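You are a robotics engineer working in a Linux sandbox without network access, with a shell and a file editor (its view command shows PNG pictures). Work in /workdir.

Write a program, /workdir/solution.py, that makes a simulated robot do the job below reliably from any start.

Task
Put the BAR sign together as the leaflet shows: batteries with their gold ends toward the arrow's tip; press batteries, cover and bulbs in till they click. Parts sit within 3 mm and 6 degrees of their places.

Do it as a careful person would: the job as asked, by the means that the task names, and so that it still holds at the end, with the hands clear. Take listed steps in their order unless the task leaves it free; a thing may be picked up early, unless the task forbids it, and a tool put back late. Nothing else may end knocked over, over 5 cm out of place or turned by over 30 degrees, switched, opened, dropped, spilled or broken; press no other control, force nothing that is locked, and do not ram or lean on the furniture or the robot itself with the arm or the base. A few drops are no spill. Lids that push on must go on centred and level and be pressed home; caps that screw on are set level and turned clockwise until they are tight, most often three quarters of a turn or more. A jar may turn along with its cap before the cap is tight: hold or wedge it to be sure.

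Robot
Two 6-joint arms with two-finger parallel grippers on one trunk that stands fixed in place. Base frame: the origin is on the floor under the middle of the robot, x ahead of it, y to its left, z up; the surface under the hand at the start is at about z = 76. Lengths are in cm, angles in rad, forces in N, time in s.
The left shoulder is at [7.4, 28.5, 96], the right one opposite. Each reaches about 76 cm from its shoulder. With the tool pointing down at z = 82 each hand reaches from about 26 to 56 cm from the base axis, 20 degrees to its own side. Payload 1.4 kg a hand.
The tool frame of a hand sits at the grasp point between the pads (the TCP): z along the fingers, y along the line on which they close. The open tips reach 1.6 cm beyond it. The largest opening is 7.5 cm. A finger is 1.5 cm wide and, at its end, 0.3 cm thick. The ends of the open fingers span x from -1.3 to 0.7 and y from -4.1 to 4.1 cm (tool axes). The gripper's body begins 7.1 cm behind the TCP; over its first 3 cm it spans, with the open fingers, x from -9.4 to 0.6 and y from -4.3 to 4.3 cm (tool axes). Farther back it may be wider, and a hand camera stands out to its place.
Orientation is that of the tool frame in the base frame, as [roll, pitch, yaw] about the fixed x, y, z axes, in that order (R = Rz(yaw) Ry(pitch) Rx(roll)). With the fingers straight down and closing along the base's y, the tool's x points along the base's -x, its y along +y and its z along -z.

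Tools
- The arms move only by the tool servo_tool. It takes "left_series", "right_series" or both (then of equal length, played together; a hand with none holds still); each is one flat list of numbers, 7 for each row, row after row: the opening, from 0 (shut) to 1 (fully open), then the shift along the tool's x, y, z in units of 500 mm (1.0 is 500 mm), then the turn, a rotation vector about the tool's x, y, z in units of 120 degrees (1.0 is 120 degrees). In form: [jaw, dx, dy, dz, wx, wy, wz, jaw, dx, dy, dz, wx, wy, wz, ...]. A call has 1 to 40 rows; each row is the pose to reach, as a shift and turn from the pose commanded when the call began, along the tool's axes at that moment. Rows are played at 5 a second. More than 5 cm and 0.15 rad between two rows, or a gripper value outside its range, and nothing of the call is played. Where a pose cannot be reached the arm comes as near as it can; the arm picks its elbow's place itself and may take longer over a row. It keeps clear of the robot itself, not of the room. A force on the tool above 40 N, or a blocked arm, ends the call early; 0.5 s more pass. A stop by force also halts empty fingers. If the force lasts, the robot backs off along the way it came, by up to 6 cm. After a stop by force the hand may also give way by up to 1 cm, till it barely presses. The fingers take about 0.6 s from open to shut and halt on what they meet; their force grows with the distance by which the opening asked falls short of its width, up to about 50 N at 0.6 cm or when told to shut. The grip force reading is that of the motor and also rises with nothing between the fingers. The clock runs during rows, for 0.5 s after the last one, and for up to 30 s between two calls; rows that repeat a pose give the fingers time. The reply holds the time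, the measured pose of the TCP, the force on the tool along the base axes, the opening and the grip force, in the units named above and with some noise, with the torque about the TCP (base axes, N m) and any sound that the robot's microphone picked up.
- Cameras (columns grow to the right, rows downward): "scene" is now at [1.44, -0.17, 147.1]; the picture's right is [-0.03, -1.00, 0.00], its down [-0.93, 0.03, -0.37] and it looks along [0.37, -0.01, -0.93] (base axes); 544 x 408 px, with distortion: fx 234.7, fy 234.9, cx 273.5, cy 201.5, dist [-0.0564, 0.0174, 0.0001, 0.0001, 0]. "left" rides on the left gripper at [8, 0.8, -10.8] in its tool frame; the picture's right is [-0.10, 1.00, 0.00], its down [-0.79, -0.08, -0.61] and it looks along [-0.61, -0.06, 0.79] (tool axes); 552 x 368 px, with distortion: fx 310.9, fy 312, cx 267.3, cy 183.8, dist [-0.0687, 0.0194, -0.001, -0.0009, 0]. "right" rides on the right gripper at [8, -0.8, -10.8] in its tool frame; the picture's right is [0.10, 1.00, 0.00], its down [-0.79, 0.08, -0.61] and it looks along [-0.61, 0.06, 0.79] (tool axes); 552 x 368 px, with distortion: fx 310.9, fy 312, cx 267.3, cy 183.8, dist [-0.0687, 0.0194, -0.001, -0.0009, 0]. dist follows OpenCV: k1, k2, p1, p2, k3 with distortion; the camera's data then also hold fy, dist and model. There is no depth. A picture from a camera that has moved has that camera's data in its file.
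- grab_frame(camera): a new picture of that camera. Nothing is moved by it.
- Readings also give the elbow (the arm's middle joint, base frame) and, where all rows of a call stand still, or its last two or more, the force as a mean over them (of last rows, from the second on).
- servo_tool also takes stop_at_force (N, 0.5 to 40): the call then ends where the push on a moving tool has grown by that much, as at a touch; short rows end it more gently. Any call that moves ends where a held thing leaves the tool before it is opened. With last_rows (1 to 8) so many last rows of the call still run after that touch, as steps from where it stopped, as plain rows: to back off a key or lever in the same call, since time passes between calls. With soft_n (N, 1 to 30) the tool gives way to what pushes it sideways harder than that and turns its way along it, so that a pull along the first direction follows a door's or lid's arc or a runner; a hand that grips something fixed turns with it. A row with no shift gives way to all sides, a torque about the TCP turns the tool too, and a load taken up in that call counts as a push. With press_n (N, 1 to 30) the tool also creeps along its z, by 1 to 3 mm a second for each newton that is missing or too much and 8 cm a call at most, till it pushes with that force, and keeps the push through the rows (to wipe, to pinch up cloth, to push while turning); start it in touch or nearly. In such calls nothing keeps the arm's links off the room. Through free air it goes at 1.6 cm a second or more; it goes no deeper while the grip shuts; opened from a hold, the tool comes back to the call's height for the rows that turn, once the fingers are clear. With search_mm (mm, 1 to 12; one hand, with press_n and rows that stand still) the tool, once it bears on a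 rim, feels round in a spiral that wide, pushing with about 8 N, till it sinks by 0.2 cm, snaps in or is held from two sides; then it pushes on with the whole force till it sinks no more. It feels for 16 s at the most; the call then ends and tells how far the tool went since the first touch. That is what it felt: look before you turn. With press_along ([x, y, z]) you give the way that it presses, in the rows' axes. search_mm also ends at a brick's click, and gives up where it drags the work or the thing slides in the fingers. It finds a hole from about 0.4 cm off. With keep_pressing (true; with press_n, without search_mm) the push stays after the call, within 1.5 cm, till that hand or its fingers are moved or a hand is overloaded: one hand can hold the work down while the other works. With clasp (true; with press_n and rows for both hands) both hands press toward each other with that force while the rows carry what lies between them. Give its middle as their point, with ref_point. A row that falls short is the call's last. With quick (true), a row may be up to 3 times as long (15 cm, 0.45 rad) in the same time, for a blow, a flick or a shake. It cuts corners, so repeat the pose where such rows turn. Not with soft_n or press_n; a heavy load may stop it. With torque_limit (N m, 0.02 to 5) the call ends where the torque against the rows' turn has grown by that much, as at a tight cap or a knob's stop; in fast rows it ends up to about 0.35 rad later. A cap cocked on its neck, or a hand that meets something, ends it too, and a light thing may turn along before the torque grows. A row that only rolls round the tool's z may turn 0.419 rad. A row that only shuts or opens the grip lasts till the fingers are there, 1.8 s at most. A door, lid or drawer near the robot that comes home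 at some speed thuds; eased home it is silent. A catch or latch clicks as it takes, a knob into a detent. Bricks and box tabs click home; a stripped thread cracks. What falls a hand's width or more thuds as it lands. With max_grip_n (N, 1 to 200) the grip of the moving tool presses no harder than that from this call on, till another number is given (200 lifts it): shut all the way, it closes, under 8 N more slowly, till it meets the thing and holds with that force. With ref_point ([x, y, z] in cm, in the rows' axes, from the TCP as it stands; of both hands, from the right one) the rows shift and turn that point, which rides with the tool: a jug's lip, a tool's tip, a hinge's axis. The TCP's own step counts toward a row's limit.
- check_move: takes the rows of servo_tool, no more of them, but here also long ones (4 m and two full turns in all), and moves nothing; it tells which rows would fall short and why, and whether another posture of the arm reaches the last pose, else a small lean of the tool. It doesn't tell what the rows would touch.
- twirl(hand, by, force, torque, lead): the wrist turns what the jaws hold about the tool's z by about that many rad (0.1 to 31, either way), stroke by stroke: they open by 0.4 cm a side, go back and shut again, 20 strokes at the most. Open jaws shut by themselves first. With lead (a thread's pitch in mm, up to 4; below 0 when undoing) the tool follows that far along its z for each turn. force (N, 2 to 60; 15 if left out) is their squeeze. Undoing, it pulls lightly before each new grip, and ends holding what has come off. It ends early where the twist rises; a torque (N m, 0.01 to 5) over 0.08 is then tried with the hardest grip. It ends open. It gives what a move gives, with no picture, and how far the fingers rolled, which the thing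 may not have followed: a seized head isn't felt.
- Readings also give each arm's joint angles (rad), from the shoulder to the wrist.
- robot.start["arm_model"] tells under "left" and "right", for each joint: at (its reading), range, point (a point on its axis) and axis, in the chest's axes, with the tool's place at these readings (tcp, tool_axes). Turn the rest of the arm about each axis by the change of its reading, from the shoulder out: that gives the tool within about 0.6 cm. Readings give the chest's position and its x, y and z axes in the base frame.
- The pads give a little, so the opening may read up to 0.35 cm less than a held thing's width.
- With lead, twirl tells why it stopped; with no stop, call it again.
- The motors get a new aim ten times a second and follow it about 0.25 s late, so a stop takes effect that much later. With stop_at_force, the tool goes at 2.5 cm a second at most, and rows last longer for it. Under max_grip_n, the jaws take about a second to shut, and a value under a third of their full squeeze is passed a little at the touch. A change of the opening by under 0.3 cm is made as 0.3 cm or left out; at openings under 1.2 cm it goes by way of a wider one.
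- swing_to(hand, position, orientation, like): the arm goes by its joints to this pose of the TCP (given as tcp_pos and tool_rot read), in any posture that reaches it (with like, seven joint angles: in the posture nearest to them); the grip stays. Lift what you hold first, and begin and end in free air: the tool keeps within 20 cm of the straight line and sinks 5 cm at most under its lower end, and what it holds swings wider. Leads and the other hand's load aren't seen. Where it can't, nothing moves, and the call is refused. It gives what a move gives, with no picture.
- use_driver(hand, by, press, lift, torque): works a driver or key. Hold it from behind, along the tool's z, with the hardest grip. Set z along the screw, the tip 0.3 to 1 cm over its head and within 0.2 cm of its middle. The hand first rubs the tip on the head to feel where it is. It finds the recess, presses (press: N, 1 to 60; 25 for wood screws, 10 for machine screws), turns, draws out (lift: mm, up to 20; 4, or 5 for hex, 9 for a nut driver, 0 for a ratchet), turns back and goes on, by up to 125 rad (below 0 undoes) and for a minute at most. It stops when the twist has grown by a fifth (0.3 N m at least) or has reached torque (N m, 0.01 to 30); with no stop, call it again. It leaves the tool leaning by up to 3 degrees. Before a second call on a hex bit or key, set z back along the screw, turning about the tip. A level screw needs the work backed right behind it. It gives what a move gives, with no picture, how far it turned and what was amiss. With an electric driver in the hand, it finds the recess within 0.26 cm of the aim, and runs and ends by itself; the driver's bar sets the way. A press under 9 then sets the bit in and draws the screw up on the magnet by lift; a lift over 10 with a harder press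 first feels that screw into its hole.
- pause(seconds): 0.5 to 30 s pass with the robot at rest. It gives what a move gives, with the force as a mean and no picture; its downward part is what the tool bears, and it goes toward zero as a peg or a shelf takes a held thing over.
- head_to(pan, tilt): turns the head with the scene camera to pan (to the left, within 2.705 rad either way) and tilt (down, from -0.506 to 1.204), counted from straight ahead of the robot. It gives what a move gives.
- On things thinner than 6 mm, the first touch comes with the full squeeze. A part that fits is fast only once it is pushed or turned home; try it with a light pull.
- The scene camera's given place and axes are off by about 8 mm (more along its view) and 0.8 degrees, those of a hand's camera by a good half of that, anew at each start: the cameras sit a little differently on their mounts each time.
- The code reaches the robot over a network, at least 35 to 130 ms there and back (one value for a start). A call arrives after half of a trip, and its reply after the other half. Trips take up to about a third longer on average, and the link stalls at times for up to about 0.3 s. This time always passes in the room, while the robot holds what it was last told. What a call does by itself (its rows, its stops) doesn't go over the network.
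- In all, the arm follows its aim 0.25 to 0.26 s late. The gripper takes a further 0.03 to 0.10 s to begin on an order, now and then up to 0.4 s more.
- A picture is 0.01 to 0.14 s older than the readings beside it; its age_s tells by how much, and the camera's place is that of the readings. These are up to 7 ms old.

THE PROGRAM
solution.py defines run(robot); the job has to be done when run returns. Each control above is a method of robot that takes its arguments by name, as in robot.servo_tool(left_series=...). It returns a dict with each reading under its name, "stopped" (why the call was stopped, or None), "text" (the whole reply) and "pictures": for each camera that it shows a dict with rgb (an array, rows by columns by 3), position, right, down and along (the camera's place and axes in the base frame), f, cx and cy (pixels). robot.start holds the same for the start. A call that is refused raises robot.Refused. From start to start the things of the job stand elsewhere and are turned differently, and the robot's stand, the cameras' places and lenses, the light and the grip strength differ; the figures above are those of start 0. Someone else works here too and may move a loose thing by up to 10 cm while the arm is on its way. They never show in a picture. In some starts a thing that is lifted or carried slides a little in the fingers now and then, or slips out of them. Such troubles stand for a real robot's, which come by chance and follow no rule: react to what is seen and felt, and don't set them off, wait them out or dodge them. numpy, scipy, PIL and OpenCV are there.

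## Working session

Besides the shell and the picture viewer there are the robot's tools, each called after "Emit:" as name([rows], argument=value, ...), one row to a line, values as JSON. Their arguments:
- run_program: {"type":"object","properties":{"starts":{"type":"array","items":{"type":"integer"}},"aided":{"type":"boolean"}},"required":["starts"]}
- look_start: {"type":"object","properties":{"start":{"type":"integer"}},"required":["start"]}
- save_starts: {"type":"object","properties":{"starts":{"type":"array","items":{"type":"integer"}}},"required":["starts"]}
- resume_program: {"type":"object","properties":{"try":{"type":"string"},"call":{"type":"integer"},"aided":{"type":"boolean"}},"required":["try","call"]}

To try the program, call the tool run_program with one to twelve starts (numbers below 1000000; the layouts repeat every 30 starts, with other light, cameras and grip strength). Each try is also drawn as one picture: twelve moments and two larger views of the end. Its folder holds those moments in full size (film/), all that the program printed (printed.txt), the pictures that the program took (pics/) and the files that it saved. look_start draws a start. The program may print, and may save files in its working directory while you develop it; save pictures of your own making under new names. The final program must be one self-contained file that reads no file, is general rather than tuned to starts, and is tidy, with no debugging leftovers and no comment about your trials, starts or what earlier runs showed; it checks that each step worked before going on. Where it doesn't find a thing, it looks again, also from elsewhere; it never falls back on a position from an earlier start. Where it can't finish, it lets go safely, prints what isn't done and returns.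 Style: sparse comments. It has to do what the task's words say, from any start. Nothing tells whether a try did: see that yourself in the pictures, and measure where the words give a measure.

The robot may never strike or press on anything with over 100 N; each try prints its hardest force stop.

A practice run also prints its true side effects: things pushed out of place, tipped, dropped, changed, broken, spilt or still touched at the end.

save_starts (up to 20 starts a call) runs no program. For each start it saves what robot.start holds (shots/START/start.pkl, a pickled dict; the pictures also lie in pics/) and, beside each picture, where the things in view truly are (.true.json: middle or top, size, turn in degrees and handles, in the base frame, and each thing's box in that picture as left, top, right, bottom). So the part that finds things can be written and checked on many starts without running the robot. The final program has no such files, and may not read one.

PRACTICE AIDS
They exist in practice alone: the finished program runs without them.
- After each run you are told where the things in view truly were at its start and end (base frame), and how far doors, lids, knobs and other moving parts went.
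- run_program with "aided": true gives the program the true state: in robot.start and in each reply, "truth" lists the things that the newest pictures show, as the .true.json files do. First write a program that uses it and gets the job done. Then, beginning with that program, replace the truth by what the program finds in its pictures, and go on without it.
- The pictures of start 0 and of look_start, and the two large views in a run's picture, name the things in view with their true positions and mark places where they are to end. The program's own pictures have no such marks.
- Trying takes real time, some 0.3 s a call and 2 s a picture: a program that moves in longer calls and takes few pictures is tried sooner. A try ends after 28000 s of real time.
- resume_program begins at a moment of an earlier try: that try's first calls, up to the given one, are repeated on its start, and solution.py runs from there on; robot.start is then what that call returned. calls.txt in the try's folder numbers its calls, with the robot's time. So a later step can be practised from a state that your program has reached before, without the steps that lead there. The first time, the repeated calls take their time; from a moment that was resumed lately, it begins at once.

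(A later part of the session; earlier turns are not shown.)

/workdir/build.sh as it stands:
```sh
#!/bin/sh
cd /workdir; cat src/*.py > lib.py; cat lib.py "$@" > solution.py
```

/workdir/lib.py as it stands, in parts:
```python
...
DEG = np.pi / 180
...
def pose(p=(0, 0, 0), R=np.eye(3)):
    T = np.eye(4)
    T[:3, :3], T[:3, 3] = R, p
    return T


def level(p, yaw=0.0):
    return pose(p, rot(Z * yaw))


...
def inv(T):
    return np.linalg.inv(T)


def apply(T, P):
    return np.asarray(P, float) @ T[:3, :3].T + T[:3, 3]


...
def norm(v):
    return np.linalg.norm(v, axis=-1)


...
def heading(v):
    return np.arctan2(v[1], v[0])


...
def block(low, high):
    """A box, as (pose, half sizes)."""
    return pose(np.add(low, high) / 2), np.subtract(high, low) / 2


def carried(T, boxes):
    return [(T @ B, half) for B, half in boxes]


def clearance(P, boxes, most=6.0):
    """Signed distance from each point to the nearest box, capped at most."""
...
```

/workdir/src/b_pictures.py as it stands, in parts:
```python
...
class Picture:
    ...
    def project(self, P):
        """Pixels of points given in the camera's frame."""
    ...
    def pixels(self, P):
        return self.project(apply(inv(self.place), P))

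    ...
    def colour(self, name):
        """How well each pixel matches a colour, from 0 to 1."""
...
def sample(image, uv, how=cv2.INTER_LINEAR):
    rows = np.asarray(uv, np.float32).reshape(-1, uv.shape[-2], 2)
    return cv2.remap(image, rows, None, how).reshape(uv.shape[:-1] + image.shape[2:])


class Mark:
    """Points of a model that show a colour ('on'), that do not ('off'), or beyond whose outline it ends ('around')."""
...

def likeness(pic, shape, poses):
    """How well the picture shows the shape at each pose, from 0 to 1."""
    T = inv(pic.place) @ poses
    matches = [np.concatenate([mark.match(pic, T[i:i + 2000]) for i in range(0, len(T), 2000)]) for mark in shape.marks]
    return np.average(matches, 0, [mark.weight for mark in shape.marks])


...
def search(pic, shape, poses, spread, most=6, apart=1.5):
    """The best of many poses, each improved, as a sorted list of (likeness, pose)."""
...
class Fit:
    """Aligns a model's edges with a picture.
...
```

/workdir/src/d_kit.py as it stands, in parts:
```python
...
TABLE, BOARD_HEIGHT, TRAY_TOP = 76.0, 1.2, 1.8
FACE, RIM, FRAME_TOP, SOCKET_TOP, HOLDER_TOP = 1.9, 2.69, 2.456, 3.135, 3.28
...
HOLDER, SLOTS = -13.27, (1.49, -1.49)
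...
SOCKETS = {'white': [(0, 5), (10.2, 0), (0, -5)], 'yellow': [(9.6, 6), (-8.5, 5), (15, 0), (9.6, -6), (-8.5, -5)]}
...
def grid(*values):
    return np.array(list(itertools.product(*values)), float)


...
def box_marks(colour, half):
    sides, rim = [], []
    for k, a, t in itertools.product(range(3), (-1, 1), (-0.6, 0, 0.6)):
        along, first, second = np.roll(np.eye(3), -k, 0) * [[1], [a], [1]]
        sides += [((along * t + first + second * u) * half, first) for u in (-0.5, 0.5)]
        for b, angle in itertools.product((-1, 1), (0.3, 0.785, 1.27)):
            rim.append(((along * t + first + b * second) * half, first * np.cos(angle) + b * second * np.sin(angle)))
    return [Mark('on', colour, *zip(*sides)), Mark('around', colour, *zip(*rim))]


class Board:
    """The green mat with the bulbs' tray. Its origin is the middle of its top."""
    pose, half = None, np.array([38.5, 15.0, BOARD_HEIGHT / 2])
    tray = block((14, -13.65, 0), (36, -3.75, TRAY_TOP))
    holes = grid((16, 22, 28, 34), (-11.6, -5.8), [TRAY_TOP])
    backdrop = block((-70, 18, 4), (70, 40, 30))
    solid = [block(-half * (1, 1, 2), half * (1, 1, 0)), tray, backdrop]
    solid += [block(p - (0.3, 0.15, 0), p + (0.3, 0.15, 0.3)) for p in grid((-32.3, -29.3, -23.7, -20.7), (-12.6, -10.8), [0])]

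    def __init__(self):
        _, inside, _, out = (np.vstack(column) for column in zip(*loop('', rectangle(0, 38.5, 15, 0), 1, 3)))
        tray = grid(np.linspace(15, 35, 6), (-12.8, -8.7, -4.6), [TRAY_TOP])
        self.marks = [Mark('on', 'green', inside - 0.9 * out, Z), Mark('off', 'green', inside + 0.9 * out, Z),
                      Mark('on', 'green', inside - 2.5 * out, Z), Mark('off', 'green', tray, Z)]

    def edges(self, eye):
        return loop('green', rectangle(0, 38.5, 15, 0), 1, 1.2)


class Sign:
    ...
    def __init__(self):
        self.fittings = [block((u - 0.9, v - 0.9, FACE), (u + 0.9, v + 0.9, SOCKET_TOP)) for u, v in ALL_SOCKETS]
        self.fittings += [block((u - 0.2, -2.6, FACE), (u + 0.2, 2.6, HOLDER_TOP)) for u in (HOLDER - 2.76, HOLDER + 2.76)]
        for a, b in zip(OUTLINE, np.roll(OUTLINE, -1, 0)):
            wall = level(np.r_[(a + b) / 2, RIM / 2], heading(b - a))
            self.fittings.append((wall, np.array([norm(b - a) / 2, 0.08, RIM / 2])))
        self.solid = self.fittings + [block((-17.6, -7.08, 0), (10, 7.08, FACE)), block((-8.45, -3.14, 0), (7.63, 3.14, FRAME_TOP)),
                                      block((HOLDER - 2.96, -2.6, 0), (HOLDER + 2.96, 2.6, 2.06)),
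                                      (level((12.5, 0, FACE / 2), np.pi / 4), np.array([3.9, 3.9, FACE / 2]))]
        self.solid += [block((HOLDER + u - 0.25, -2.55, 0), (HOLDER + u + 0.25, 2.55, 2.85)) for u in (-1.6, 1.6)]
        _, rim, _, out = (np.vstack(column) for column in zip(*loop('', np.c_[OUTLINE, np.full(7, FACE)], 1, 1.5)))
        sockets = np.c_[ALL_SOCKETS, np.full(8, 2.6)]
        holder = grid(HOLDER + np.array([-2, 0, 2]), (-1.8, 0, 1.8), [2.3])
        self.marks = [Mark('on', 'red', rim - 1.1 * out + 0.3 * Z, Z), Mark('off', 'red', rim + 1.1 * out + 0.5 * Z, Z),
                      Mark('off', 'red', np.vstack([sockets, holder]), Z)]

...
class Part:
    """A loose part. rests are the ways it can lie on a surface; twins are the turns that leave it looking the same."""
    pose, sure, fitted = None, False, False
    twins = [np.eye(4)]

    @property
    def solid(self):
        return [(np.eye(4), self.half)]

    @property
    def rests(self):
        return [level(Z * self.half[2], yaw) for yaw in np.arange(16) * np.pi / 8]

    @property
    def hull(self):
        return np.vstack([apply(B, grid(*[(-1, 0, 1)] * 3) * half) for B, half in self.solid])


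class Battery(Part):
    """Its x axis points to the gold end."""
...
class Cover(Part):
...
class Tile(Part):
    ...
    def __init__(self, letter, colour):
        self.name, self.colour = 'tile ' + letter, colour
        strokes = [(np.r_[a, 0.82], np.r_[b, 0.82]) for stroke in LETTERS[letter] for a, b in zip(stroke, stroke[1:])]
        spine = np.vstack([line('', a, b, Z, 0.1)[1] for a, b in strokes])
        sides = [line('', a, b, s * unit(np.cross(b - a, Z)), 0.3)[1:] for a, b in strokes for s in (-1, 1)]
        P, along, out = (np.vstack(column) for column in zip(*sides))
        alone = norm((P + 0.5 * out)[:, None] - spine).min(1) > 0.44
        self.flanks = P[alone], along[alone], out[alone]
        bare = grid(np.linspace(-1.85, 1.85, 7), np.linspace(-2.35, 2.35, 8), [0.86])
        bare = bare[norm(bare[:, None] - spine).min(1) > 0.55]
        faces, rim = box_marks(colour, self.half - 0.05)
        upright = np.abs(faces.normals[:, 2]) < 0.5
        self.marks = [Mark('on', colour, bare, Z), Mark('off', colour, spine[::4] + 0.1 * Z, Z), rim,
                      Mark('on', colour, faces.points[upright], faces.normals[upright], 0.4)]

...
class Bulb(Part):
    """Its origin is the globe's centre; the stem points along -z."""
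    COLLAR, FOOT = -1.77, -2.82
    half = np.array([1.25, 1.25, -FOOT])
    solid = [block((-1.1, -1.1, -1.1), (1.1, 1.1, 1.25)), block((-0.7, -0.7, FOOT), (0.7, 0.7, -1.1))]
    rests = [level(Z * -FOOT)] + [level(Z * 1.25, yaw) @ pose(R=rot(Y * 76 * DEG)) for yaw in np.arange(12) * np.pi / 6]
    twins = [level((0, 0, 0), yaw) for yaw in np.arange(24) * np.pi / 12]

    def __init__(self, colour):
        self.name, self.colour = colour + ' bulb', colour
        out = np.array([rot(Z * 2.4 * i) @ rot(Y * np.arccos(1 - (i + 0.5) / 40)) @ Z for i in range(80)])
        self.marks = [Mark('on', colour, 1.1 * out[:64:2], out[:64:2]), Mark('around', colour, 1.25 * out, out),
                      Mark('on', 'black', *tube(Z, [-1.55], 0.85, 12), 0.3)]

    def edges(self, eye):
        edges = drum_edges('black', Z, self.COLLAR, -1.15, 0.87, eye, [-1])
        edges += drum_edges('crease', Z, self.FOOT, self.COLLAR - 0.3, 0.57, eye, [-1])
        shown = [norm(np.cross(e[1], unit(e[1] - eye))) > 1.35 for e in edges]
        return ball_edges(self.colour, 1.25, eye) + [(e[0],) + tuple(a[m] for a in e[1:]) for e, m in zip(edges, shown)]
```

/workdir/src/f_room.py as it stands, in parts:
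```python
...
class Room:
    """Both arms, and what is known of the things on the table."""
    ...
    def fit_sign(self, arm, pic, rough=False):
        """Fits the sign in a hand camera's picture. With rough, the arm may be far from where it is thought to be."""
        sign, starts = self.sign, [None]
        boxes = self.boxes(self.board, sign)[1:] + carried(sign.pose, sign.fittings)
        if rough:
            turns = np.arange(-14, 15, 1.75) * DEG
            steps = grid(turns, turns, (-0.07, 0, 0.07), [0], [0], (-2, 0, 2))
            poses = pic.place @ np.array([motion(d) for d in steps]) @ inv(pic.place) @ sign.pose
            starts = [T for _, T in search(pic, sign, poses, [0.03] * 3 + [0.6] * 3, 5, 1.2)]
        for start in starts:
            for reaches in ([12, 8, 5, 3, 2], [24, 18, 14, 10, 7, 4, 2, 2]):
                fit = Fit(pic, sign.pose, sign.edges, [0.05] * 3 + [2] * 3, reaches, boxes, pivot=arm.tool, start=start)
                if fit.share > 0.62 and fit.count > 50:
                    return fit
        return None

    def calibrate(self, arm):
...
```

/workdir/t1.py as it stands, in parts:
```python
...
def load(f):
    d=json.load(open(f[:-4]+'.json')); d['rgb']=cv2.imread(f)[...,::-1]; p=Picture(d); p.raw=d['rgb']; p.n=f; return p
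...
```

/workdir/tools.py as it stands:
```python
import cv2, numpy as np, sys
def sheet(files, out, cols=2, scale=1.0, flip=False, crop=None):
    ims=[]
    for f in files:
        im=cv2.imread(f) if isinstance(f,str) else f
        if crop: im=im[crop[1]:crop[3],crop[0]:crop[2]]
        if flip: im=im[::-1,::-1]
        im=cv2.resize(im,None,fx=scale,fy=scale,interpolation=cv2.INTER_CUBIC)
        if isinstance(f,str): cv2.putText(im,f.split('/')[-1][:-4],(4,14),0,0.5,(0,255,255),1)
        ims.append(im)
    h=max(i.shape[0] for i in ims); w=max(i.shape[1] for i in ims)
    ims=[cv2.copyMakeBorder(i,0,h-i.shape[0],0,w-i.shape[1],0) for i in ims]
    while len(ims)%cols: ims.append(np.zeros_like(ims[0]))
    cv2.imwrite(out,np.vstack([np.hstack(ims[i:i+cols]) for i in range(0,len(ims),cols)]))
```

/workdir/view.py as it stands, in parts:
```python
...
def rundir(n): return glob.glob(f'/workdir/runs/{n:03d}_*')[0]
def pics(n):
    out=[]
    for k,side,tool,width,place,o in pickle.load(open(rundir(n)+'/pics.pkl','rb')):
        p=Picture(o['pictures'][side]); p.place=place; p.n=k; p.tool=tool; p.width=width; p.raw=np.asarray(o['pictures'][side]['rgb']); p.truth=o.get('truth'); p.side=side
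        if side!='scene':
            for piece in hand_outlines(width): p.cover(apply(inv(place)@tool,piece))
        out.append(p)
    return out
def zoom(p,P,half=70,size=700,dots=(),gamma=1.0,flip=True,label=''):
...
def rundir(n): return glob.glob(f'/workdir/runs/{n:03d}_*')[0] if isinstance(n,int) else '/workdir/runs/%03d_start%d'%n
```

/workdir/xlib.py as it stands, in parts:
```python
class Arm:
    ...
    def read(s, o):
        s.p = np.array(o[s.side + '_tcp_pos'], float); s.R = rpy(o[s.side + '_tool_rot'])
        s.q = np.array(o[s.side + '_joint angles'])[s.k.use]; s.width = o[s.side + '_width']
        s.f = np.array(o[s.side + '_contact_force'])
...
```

```bash
cd /workdir && python3 - <<'E'
s=open('src/f_room.py').read()
s=s.replace("""        for start in starts:
            for reaches in ([12, 8, 5, 3, 2], [24, 18, 14, 10, 7, 4, 2, 2]):
                fit = Fit(pic, sign.pose, sign.edges, [0.05] * 3 + [2] * 3, reaches, boxes, pivot=arm.tool, start=start)
                if fit.share > 0.62 and fit.count > 50:
                    return fit
        return None
""","""        fits = (Fit(pic, sign.pose, sign.edges, [0.05] * 3 + [2] * 3, reaches, boxes, pivot=arm.tool, start=start)
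                for start in starts for reaches in ([12, 8, 5, 3, 2], [24, 18, 14, 10, 7, 4, 2, 2]))
        return best_fit(fits, 0.62, 0.8, 50)
""")
s=s.rstrip('\n')+'''

    def ground(self, P):
        """The height of the surface under each point."""
        height = np.full(len(P), TABLE)
        for B, half in carried(self.board.pose, self.board.solid[:2]) + carried(self.sign.pose, self.sign.floors):
            over = (np.abs(apply(inv(B), P)[:, :2]) < half[:2]).all(1)
            height[over] = np.maximum(height[over], B[2, 3] + half[2])
        return height

    def hunt(self, part, pic, near=None, within=3.0):
        """Places where the picture seems to show such a part, best first."""
        if near is None:
            P = apply(self.board.pose, grid(np.arange(-54, 54, 0.8), np.arange(-34, 23, 0.8), [0]))
        else:
            P = near[:3, 3] + grid(*[np.arange(-within, within + 0.1, 0.5)] * 2, [0])
        P[:, 2] = self.ground(P)
        shown = sample(pic.colour(part.colour) * pic.free, pic.pixels(P[:, None] + np.linspace(0.6, 2 * part.half[2], 5)[:, None] * Z))
        P = P[(shown.max(1) > 0.3) & (apply(inv(pic.place), P)[:, 2] > 4)]
        poses = np.array([pose(p) for p in P]).reshape(-1, 1, 4, 4) @ np.array(part.rests)
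        poses = np.concatenate([poses.reshape(-1, 4, 4), self.board.pose @ part.homes] + ([near[None]] if near is not None else []))
        if near is not None:
            poses = poses[norm(poses[:, :2, 3] - near[:2, 3]) < 1.5 * within]
        for other in self.parts:
            if other is not part and other.pose is not None:
                poses = poses[clearance(poses[:, :3, 3], carried(other.pose, other.solid)) > 0.3]
        return search(pic, part, poses, (0.1, 0.1, 0.15, 0.4, 0.4, 0.25), 8 if near is None else 4)

    def fit_part(self, part, pic, near, within=2.0):
        """Fits a loose part that lies about at the given pose."""
        boxes = self.boxes(part, self.board)[1:] + carried(self.board.pose, [self.board.tray])
        fits = (Fit(pic, guess, part.edges, (0.12, 0.12, 0.12, 0.5, 0.5, 0.5), [7, 5, 3, 2, 2], boxes)
                for _, guess in self.hunt(part, pic, near, within))
        return best_fit(fits, 0.5, 0.8, 14)


'''
open('src/f_room.py','w').write(s)
s=open('src/b_pictures.py').read()
s=s.rstrip('\n')+'''


def best_fit(fits, least, enough, count):
    """The fit that matches the largest share of its edges; the first that matches enough ends the trying."""
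    best = None
    for fit in fits:
        if fit.count >= count and fit.share > (best.share if best else least):
            best = fit
            if fit.share > enough:
                break
    return best


'''
open('src/b_pictures.py','w').write(s)
s=open('src/d_kit.py').read()
a=s.index("        self.solid = self.fittings + [block((-17.6"); b=s.index("        self.solid += [block((HOLDER + u - 0.25")
s=s[:a]+'''        self.floors = [block((-17.6, -7.08, 0), (10, 7.08, FACE)), block((-8.45, -3.14, 0), (7.63, 3.14, FRAME_TOP)),
                       block((HOLDER - 2.96, -2.6, 0), (HOLDER + 2.96, 2.6, 2.06)),
                       (level((12.5, 0, FACE / 2), np.pi / 4), np.array([3.9, 3.9, FACE / 2]))]
        self.solid = self.fittings + self.floors
'''+s[b:]
s=s.replace("    twins = [np.eye(4)]\n\n","    twins, homes = [np.eye(4)], np.zeros((0, 4, 4))\n\n")
s=s.replace("    twins = [level((0, 0, 0), yaw) for yaw in np.arange(24) * np.pi / 12]\n","    twins = [level((0, 0, 0), yaw) for yaw in np.arange(24) * np.pi / 12]\n    homes = np.array([pose(hole + 1.77 * Z) for hole in Board.holes])\n")
open('src/d_kit.py','w').write(s)
E
./build.sh; cat > t3.py <<'E'
from view import *
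import time,types,sys
def mkroom(key):
    B,S,W,T=pickle.load(open(rundir(key)+'/world.pkl','rb'))
    room=Room.__new__(Room); room.board,room.sign=Board(),Sign(); room.board.pose=B; room.sign.pose=S
    room.parts=[Battery(), Battery(), Cover(), Tile('B', 'cream'), Tile('A', 'yellow'), Tile('R', 'teal')]+[Bulb(c) for c, places in SOCKETS.items() for _ in places]
    return room,W,T
def tname(part): return {'battery':'battery','cover':'battery cover'}.get(part.name) or (part.colour+(' letter tile' if 'tile' in part.name else ' globe bulb'))
def err(part,T,W,truth):
    t=min((t for t in truth if t['name']==tname(part)),key=lambda t:norm(apply(W,t['centre'])[:2]-T[:2,3]))
    d=T[:3,3]-apply(W,t['centre']); a=heading((inv(W)@T)[:3,0])/DEG-t['yaw']; m=180 if part.name=='cover' else 360
    return d,(a+m/2)%m-m/2,t
if __name__=='__main__':
  for st in (1,5,8,13,14,18,11,4):
    room,W,truth=mkroom((16,st)); p=pics((16,st))[0]; print('start',st)
    for part in [room.parts[i] for i in (0,2,3,4,5,6,9)]:
        t=time.time(); r=room.hunt(part,p)
        print('  ',part.name,round(time.time()-t,1),' '.join(f"{s:.2f}"+(f"[{norm(err(part,T,W,truth)[0][:2]):.1f},{err(part,T,W,truth)[1]*('bulb' not in part.name):.0f}]" if norm(err(part,T,W,truth)[0][:2])<2.5 else 'X') for s,T in r))
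E
python3 t3.py
```

```text
start 1
   battery 0.1 0.94[0.0,-6] 0.88[0.4,24] 0.85[0.7,12] 0.84[1.2,-153] 0.82[1.7,174] 0.76[1.6,-167] 0.76X 0.74X
   cover 0.4 0.96[1.5,-11] 0.96[1.5,-11] 0.87X 0.87X 0.81X 0.81X 0.81X 0.81X
   tile B 0.7 0.73X 0.73X 0.72X 0.71[0.2,2] 0.71[0.2,-177] 0.70X 0.69X 0.69X
   tile A 0.2 0.74X 0.74X 0.74X 0.73X 0.73X 0.73X 0.72X 0.72X
   tile R 0.2 0.87[0.3,-1] 0.83[1.4,78] 0.83[0.4,175] 0.82[0.5,64] 0.80[0.7,-146] 0.77[1.6,135] 0.69X 0.65X
   white bulb 0.6 0.87[0.6,-0] 0.86[0.6,-0] 0.86[0.8,0] 0.86[1.0,0] 0.86[0.6,-0] 0.85[0.5,0] 0.85[0.6,0] 0.85[0.2,0]
   yellow bulb 0.2 0.87[0.3,0] 0.87[0.4,0] 0.86[0.3,0] 0.86[0.3,-0] 0.86[0.5,-0] 0.86[0.1,-0] 0.85[0.4,-0] 0.84[0.1,0]
start 5
   battery 0.1 0.93[0.2,-0] 0.91[0.4,-15] 0.84[1.8,175] 0.83[0.2,-12] 0.78X 0.77[1.4,171] 0.75[0.7,22] 0.74X
   cover 0.4 0.96[2.3,61] 0.96[2.3,61] 0.95X 0.95X 0.95X 0.95X 0.94[1.7,67] 0.94[1.7,67]
   tile B 0.8 0.73X 0.71X 0.70X 0.70X 0.69X 0.69X 0.69X 0.68X
   tile A 0.2 0.75X 0.75X 0.72X 0.71X 0.71X 0.70X 0.70X 0.69X
   tile R 0.2 0.82[0.5,7] 0.81[0.2,-2] 0.80[0.5,177] 0.80[0.9,-90] 0.78[0.9,98] 0.76[0.3,-137] 0.67X 0.66X
   white bulb 0.5 0.90[1.2,-0] 0.90X 0.87[1.3,-0] 0.87X 0.87[1.3,0] 0.87[1.3,0] 0.87[1.3,-0] 0.86[1.2,-0]
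   yellow bulb 0.2 0.87[0.5,0] 0.87[0.7,0] 0.87[0.3,-0] 0.87[0.7,0] 0.87[0.4,0] 0.86[2.4,-0] 0.86X 0.86[0.9,-0]
start 8
   battery 0.1 0.86[0.1,0] 0.86[0.7,5] 0.83[0.7,-8] 0.82[2.2,-176] 0.77[0.2,-14] 0.75X 0.74X 0.72[2.1,-135]
   cover 0.4 0.89[1.5,-5] 0.89[1.5,-5] 0.87[2.5,73] 0.87[2.5,73] 0.86[1.5,-62] 0.86[1.5,-62] 0.82X 0.82X
   tile B 0.7 0.74X 0.73X 0.72X 0.72X 0.72X 0.71X 0.71X 0.70[0.4,-176]
   tile A 0.3 0.73X 0.72X 0.72X 0.70X 0.70X 0.70X 0.68X 0.68X
   tile R 0.2 0.77[1.0,100] 0.77[0.6,100] 0.77[1.4,-164] 0.75[0.7,149] 0.75[0.8,-162] 0.75[0.6,86] 0.73[0.5,-115] 0.73[0.8,-20]
   white bulb 0.6 0.87X 0.87[0.8,-0] 0.87[0.5,0] 0.87X 0.87[0.7,0] 0.86X 0.86[0.7,0] 0.86[0.9,0]
   yellow bulb 0.2 0.87[0.4,0] 0.87[0.4,0] 0.87[0.2,0] 0.87[0.4,-0] 0.87[0.2,-0] 0.87[0.3,0] 0.87[0.1,-0] 0.86[1.0,0]
start 13
   battery 0.1 0.95[0.1,-5] 0.90[0.1,-4] 0.85[1.5,172] 0.82[1.8,172] 0.79[1.7,-153] 0.76X 0.75X 0.67[1.4,115]
   cover 0.5 1.00[1.2,75] 1.00[1.2,75] 1.00[0.5,76] 1.00[0.5,76] 0.99[0.6,73] 0.99[0.6,73] 0.98[0.9,-4] 0.98[0.9,-4]
   tile B 0.8 0.76X 0.75[0.2,-0] 0.74[0.4,-180] 0.74X 0.73X 0.72X 0.69X 0.69X
   tile A 0.3 0.77X 0.76X 0.73X 0.72X 0.71X 0.70X 0.70X 0.69X
   tile R 0.2 0.77[0.9,-11] 0.75[0.5,40] 0.73[1.4,146] 0.70X 0.69X 0.68X 0.68X 0.67X
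   white bulb 0.6 0.87[0.2,-0] 0.87[0.8,0] 0.87[0.1,0] 0.87[0.4,0] 0.86[0.6,-0] 0.86[0.7,-0] 0.86[0.7,-0] 0.86[0.0,0]
   yellow bulb 0.2 0.87[0.2,0] 0.87[0.3,-0] 0.87[0.2,0] 0.87[0.3,0] 0.86[0.1,-0] 0.86[0.2,-0] 0.85[1.0,0] 0.85[0.8,0]
start 14
   battery 0.1 0.93[0.2,-1] 0.90[0.2,-5] 0.85[1.7,169] 0.80[1.7,176] 0.80X 0.77X 0.76X 0.70X
   cover 0.4 0.99[1.0,2] 0.99[1.0,2] 0.98[0.7,-85] 0.98[0.7,-85] 0.98[0.5,17] 0.98[0.5,17] 0.86X 0.86X
   tile B 0.6 0.79[0.1,-2] 0.77[0.3,-180] 0.74[1.0,80] 0.73X 0.72[1.2,-95] 0.71X 0.71X 0.70X
   tile A 0.3 0.77X 0.74X 0.74X 0.73X 0.72X 0.71X 0.70X 0.69X
   tile R 0.2 0.79[0.8,-4] 0.79[0.8,170] 0.78[1.2,-13] 0.76[1.5,-122] 0.76[1.1,73] 0.75[1.8,-41] 0.75[1.5,100] 0.75[0.8,-113]
   white bulb 0.5 0.89X 0.87[0.4,0] 0.87[0.7,0] 0.87[0.8,-0] 0.87[0.7,0] 0.87[0.7,-0] 0.87[0.5,0] 0.86[0.3,0]
   yellow bulb 0.2 0.87[0.4,0] 0.87[0.1,-0] 0.87[0.3,-0] 0.87[0.2,-0] 0.87[0.2,0] 0.87[0.2,0] 0.87[0.3,-0] 0.87[0.2,0]
start 18
   battery 0.1 0.84[0.1,0] 0.82[0.2,-5] 0.76[1.9,170] 0.76[2.3,166] 0.74X 0.70X 0.67X 0.67X
   cover 0.3 0.95[1.2,-1] 0.95[1.2,-1] 0.93[1.3,-66] 0.93[1.3,-66] 0.88[2.3,-57] 0.88[2.3,-57] 0.86[2.4,20] 0.86[2.4,20]
   tile B 0.6 0.75X 0.73X 0.73X 0.72X 0.71X 0.71X 0.69X 0.69X
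   tile A 0.3 0.73X 0.72X 0.71X 0.70X 0.70X 0.70X 0.69X 0.69X
   tile R 0.2 0.77[0.4,-10] 0.77[0.5,3] 0.72[0.2,41] 0.67[2.1,-110] 0.66X 0.66X 0.65X 0.63X
   white bulb 0.5 0.89[2.2,-0] 0.89X 0.88[0.6,-0] 0.87[0.6,0] 0.87[2.3,-0] 0.87[0.7,-0] 0.87[0.6,-0] 0.87[0.7,0]
   yellow bulb 0.2 0.87[0.1,0] 0.87[0.2,0] 0.87[0.1,-0] 0.87[0.2,-0] 0.86[0.1,0] 0.86[0.3,-0] 0.86[0.0,-0] 0.86[0.2,-0]
start 11
   battery 0.1 0.86[0.4,-1] 0.84[0.1,-5] 0.80X 0.79[1.8,177] 0.76[2.2,178] 0.75X 0.74X 0.70X
   cover 0.4 1.00[0.8,3] 1.00[0.8,3] 1.00[0.8,-86] 1.00[0.8,-86] 0.99[1.3,89] 0.99[1.3,89] 0.99[1.4,-0] 0.99[1.4,-0]
   tile B 0.7 0.72X 0.70X 0.70X 0.70X 0.70X 0.69X 0.68X 0.68[0.2,179]
   tile A 0.3 0.75X 0.73X 0.71X 0.71X 0.70X 0.70X 0.70X 0.69X
   tile R 0.2 0.80[0.6,170] 0.80[0.5,168] 0.79[1.0,95] 0.79[0.8,-15] 0.79[0.8,-88] 0.78[0.3,-171] 0.68X 0.67[2.3,-106]
   white bulb 0.5 0.88[0.5,-0] 0.87X 0.86[0.8,0] 0.86[0.5,0] 0.86[0.4,-0] 0.86[0.2,0] 0.86[0.5,-0] 0.85[0.2,0]
   yellow bulb 0.2 0.87[0.4,0] 0.87[0.3,0] 0.87[0.4,-0] 0.87[0.2,0] 0.87[0.3,-0] 0.87[0.2,-0] 0.87[0.1,0] 0.86[0.2,0]
start 4
   battery 0.1 0.99[0.2,-0] 0.95[0.1,3] 0.95[0.4,13] 0.89[0.5,-10] 0.85[1.8,-178] 0.84[1.7,-167] 0.77X 0.76X
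   cover 0.4 0.99[1.4,5] 0.99[1.4,5] 0.92X 0.92X 0.87X 0.87X 0.87X 0.87X
   tile B 0.6 0.90[0.2,5] 0.86[0.4,-179] 0.77[0.6,-114] 0.75[1.1,86] 0.73X 0.71X 0.71X 0.70X
   tile A 0.3 0.75X 0.73X 0.73X 0.72X 0.72X 0.71X 0.70X 0.70X
   tile R 0.2 0.88[1.2,-1] 0.82[1.2,91] 0.81[1.3,180] 0.80[0.3,-91] 0.80[1.1,-88] 0.78[0.6,39] 0.75[0.8,-135] 0.73[0.9,58]
   white bulb 0.5 0.89[0.3,0] 0.89[0.4,0] 0.88X 0.88[0.3,0] 0.88[0.2,0] 0.87[0.6,-0] 0.87[0.6,0] 0.87[0.6,0]
   yellow bulb 0.2 0.87[0.1,0] 0.87[0.1,-0] 0.87[0.2,-0] 0.87[0.5,-0] 0.87[0.5,-0] 0.87[0.1,0] 0.87[0.1,-0] 0.87[1.0,0]
```

```bash
cd /workdir && python3 -c "
from view import *
ims=[]
for st in (5,8,14,18,4):
    P=[p for p in pics((16,st)) if p.side=='right']
    ims.append(zoom(P[5],(276,184),276,600)[100:500])
p=pics((16,5))[0]
ims.append(zoom(p,(400,190),70,600,flip=False)[100:500])
sheet(ims,'v/a.png',2)"
```

```text
(no output)
```

View /workdir/v/a.png

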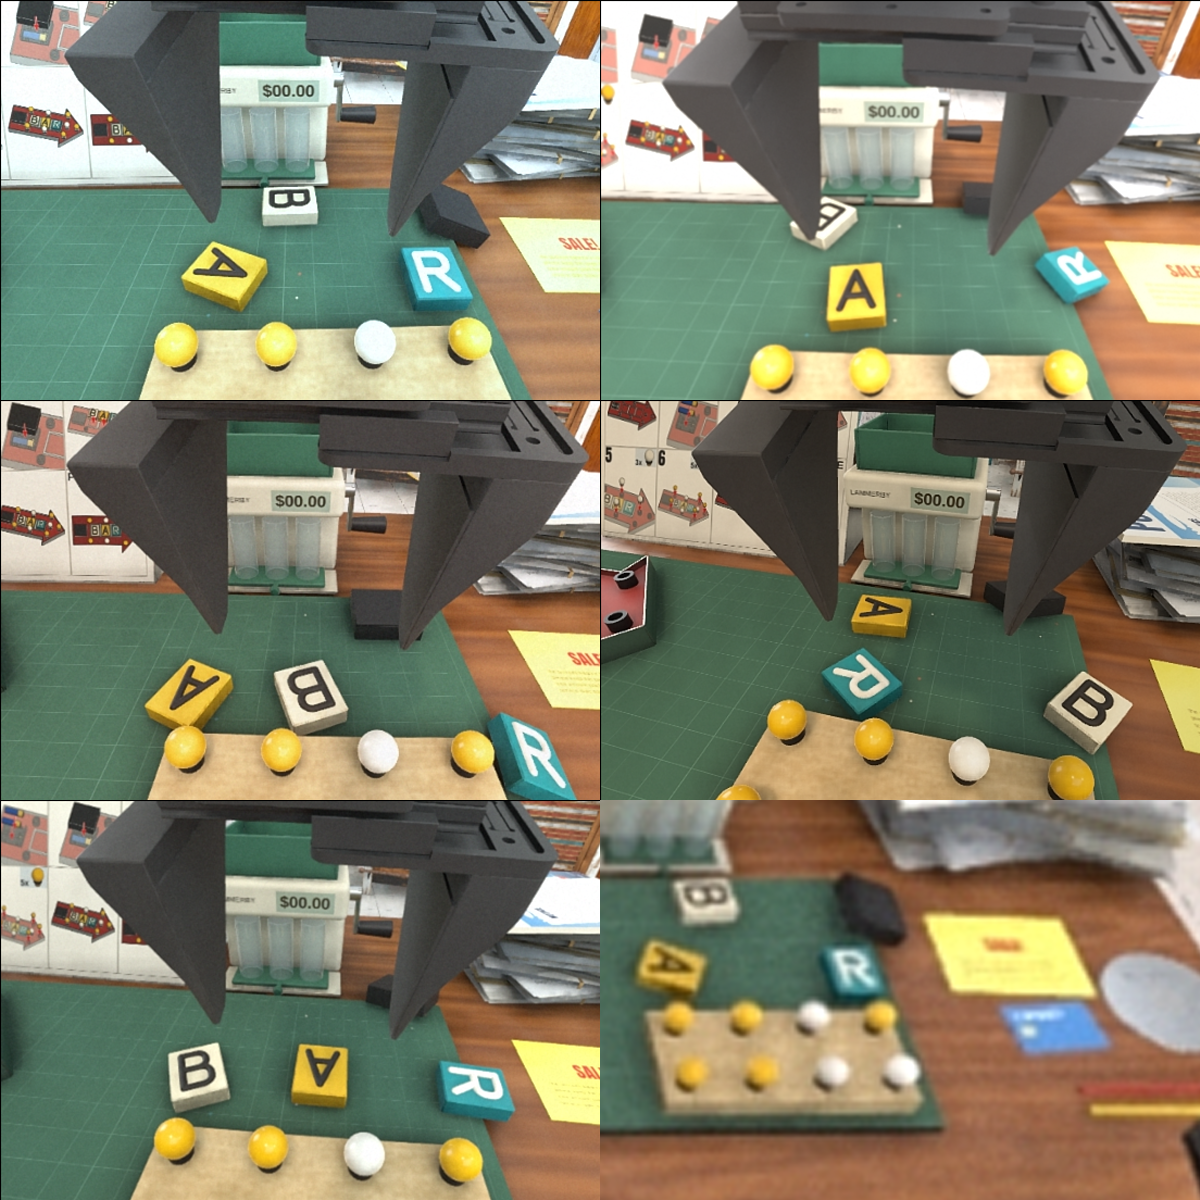

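```bash
cd /workdir && python3 - <<'E'
s=open('src/b_pictures.py').read()
s=s.replace('''def likeness(pic, shape, poses):''','''class Pattern:
    """Points of a model that are light, and others that are dark."""
    weight = 1.0

    def __init__(self, light, dark):
        self.points = np.vstack([light, dark])
        self.signs = np.r_[np.ones(len(light)), -np.ones(len(dark))]

    def match(self, pic, T):
        uv = pic.project(self.points @ T[:, :3, :3].transpose(0, 2, 1) + T[:, None, :3, 3])
        free = sample(pic.free, uv) + 1e-6
        a, b = (v - (v * free).sum(1, keepdims=True) / free.sum(1, keepdims=True) for v in (sample(pic.rgb, uv)[..., 0], self.signs))
        agree = (a * b * free).sum(1) / np.sqrt(((a * a + 25) * free).sum(1) * (b * b * free).sum(1) + 1e-9)
        return np.clip(agree, 0, 1) * free.mean(1) + 0.4 * (1 - free.mean(1))


def likeness(pic, shape, poses):''')
s=s.replace("    return np.average(matches, 0, [mark.weight for mark in shape.marks])","    return np.exp(np.average(np.log(0.15 + 0.85 * np.array(matches)), 0, [mark.weight for mark in shape.marks]))")
open('src/b_pictures.py','w').write(s)
s=open('src/d_kit.py').read()
s=s.replace("itertools.product(range(3), (-1, 1), (-0.6, 0, 0.6))","itertools.product(range(3), (-1, 1), (-0.8, 0, 0.8))").replace("for u in (-0.5, 0.5)]","for u in (-0.8, 0, 0.8)]")
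s=s.replace("""        self.marks = [Mark('on', colour, bare, Z), Mark('off', colour, spine[::4] + 0.1 * Z, Z), rim,
                      Mark('on', colour, faces.points[upright], faces.normals[upright], 0.4)]""","""        letter = spine[::4] + 0.15 * Z
        self.marks = [Mark('on', colour, bare, Z), Pattern(letter, bare) if colour == 'teal' else Pattern(bare, letter), rim,
                      Mark('on', colour, faces.points[upright], faces.normals[upright], 0.4)]""")
s=s.replace("""    backdrop = block((-70, 18, 4), (70, 40, 30))
    solid = [block(-half * (1, 1, 2), half * (1, 1, 0)), tray, backdrop]
""","""    backdrop = [block((-70, 18, 4), (70, 40, 30)), block((-40, 16, -2), (26, 40, 4))]
    solid = [block(-half * (1, 1, 2), half * (1, 1, 0)), tray] + backdrop
""")
open('src/d_kit.py','w').write(s)
s=open('t3.py').read()
s=s.replace("r=room.hunt(part,p)\n","r=room.hunt(part,p)\n        good=[(s,T) for s,T in r if norm(err(part,T,W,truth)[0][:2])<2.5]; bad=[s for s,T in r if norm(err(part,T,W,truth)[0][:2])>=2.5]\n")
a=s.index("        print('  ',part.name")
s=s[:a]+"""        print(' |',part.name[-6:],' '.join(f"{s:.2f}[{norm(err(part,T,W,truth)[0][:2]):.1f},{err(part,T,W,truth)[1]*('bulb' not in part.name):.0f}]" for s,T in good[:1]),f"X{max(bad+[0]):.2f}",end='')
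    print()
"""
s=s.replace("print('start',st)","print(st,end='')")
open('t3.py','w').write(s)
E
./build.sh; python3 t3.py
```

```text
1 | attery 0.95[0.0,-6] X0.75 | cover 0.90[1.8,82] X0.85 | tile B 0.93[0.1,3] X0.74 | tile A 0.91[0.2,-7] X0.61 | tile R 0.85[0.2,5] X0.00 | e bulb 0.86[0.6,-0] X0.86 | w bulb 0.78[0.4,0] X0.00
5 | attery 0.94[0.2,1] X0.78 | cover  X0.89 | tile B 0.88[0.5,-5] X0.73 | tile A 0.93[0.4,-1] X0.67 | tile R 0.78[0.7,-2] X0.00 | e bulb 0.90[1.2,-0] X0.89 | w bulb 0.78[0.5,0] X0.78
8 | attery 0.87[0.1,-1] X0.72 | cover 0.83[2.5,-23] X0.84 | tile B 0.90[0.4,1] X0.74 | tile A 0.93[0.5,-7] X0.66 | tile R 0.67[1.1,179] X0.00 | e bulb 0.81[0.7,-0] X0.89 | w bulb 0.78[0.4,-0] X0.00
13 | attery 0.96[0.2,-5] X0.76 | cover 0.91[1.1,-14] X0.81 | tile B 0.94[0.0,-0] X0.76 | tile A 0.94[0.1,-4] X0.00 | tile R 0.69[0.7,-9] X0.00 | e bulb 0.80[0.4,0] X0.89 | w bulb 0.78[0.2,0] X0.00
14 | attery 0.94[0.1,-1] X0.80 | cover 0.93[0.4,-9] X0.00 | tile B 0.91[0.2,3] X0.75 | tile A 0.94[0.1,-1] X0.69 | tile R 0.73[0.8,-1] X0.00 | e bulb 0.92[0.6,-0] X0.90 | w bulb 0.78[0.5,0] X0.00
18 | attery 0.85[0.1,-0] X0.68 | cover 0.87[2.3,89] X0.85 | tile B 0.91[1.6,1] X0.70 | tile A 0.95[0.1,1] X0.61 | tile R  X0.00 | e bulb 0.85[0.5,-0] X0.90 | w bulb 0.78[0.1,0] X0.00
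11 | attery 0.87[0.3,2] X0.81 | cover 0.98[0.5,0] X0.00 | tile B 0.92[0.1,0] X0.73 | tile A 0.94[0.2,-5] X0.61 | tile R 0.70[0.7,169] X0.00 | e bulb 0.89[0.5,-0] X0.88 | w bulb 0.78[0.4,0] X0.00
4 | attery 0.99[0.2,-0] X0.74 | cover 0.86[1.8,-39] X0.92 | tile B 0.92[0.2,1] X0.74 | tile A 0.95[0.0,-1] X0.67 | tile R 0.86[1.3,-5] X0.00 | e bulb 0.85[0.6,0] X0.90 | w bulb 0.78[0.0,0] X0.00
```

```bash
cd /workdir && cat > t4.py <<'E'
from t3 import *
def ab(c): r,g,b=np.log(c+10); return f'{r-g:5.2f},{b-g:5.2f},{c.max():3.0f}'
for st in (1,5,8,13,14,18,11,4):
    room,W,truth=mkroom((16,st)); P=pics((16,st))
    for side in ('scene','left','right'):
        Q=[p for p in P if p.side==side]
        if not Q: continue
        out=[]
        for p in [Q[0],Q[-1]][:1+(side!='scene')]:
            m=(p.colour('green')*p.free)>.5; out.append(ab(np.median(p.rgb[m],0))+f' {m.mean():.2f}')
        if side=='scene' or (side=='right' and st!=1):
            p=Q[0] if side=='scene' else Q[5]
            for part in room.parts[2:7]:
                t=[t for t in truth if t['name']==tname(part)][1*('bulb' in part.name)]; T=W@level(t['centre'],t['yaw']*DEG)
                pts=part.marks[0].points if 'tile' in part.name else grid((-1,0,1),(-1,0,1),[1.04]) if part.name=='cover' else grid((-.3,.3),(-.3,.3),[.85])
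                out.append(part.colour[:2]+' '+ab(np.median(sample(p.rgb,p.pixels(apply(T,pts))[None])[0],0)))
        print(st,side[0],' | '.join(out))
E
python3 t4.py
```

```text
1 s -0.34,-0.15,107 0.04 | bl -0.01, 0.02, 50 | cr -0.02,-0.10,191 | ye  0.13,-0.69,181 | te -0.40,-0.01,144 | wh  0.01,-0.03,242
1 l -0.33,-0.16,115 0.15 | -0.33,-0.14,107 0.17
1 r -0.34,-0.14,101 0.25 | -0.33,-0.15,127 0.25
5 s -0.30,-0.16,104 0.03 | bl  0.00, 0.02, 57 | cr  0.04,-0.13,163 | ye  0.18,-0.73,191 | te -0.47, 0.03,148 | wh  0.06,-0.07,212
5 l -0.33,-0.16,134 0.14 | -0.33,-0.15,122 0.14
5 r -0.42,-0.12,100 0.29 | -0.42,-0.13,125 0.28 | bl -0.10, 0.05, 88 | cr -0.05,-0.05,241 | ye -0.08,-0.40,141 | te -0.92, 0.07,214 | wh -0.04,-0.00,254
8 s -0.29,-0.18, 96 0.03 | bl  0.08,-0.05, 49 | cr  0.06,-0.14,157 | ye  0.15,-0.70,175 | te  0.16,-0.05,126 | wh  0.04,-0.07,222
8 l -0.34,-0.18,120 0.19 | -0.33,-0.16,127 0.09
8 r -0.32,-0.16,123 0.28 | -0.32,-0.17,133 0.25 | bl  0.03,-0.10, 93 | cr  0.04,-0.08, 94 | ye  0.07,-0.88,254 | te  0.24,-0.29,191 | wh  0.00,-0.00,255
13 s -0.31,-0.16, 98 0.04 | bl -0.02, 0.03, 61 | cr  0.01,-0.12,179 | ye  0.17,-0.79,187 | te  0.21,-0.17,129 | wh  0.01,-0.05,234
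13 l -0.33,-0.17,135 0.15 | -0.33,-0.16,144 0.12
14 s -0.30,-0.17, 99 0.05 | bl  0.01, 0.01, 58 | cr -0.01,-0.13,175 | ye  0.17,-0.76,191 | te  0.02,-0.14,111 | wh  0.03,-0.06,225
14 l -0.30,-0.23,117 0.15 | -0.30,-0.21,112 0.13
14 r -0.31,-0.19,110 0.26 | -0.30,-0.19,115 0.28 | bl  0.01,-0.01, 64 | cr  0.04,-0.12,232 | ye  0.19,-0.93,239 | te -0.47,-0.11,132 | wh  0.01,-0.02,245
18 s -0.28,-0.20,100 0.04 | bl  0.06,-0.03, 49 | cr  0.05,-0.13,199 | ye  0.18,-0.76,193 | te -0.38,-0.04,136 | wh  0.04,-0.07,242
18 l -0.33,-0.19,122 0.16 | -0.30,-0.18,118 0.07
18 r -0.28,-0.23, 82 0.22 | -0.28,-0.24, 92 0.27 | bl  0.05,-0.07, 61 | cr -0.05,-0.36, 85 | ye  0.16,-0.68,119 | te -0.62,-0.02,122 | wh  0.05,-0.10,231
11 s -0.31,-0.15,100 0.04 | bl  0.00, 0.02, 59 | cr  0.01,-0.11,176 | ye  0.16,-0.75,181 | te -0.06,-0.06,125 | wh  0.03,-0.04,227
11 l -0.37,-0.16,132 0.13 | -0.36,-0.15,122 0.12
4 s -0.32,-0.18, 91 0.06 | bl  0.01,-0.01, 43 | cr  0.04,-0.12,174 | ye  0.17,-0.78,176 | te -0.45,-0.03,130 | wh  0.01,-0.05,222
4 l -0.33,-0.17,139 0.18 | -0.32,-0.16,136 0.15
4 r -0.34,-0.17,104 0.23 | -0.35,-0.18,122 0.27 | bl -0.02,-0.03, 72 | cr  0.02,-0.14,240 | ye  0.18,-1.03,229 | te -0.78, 0.02,171 | wh -0.00,-0.01,254
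```

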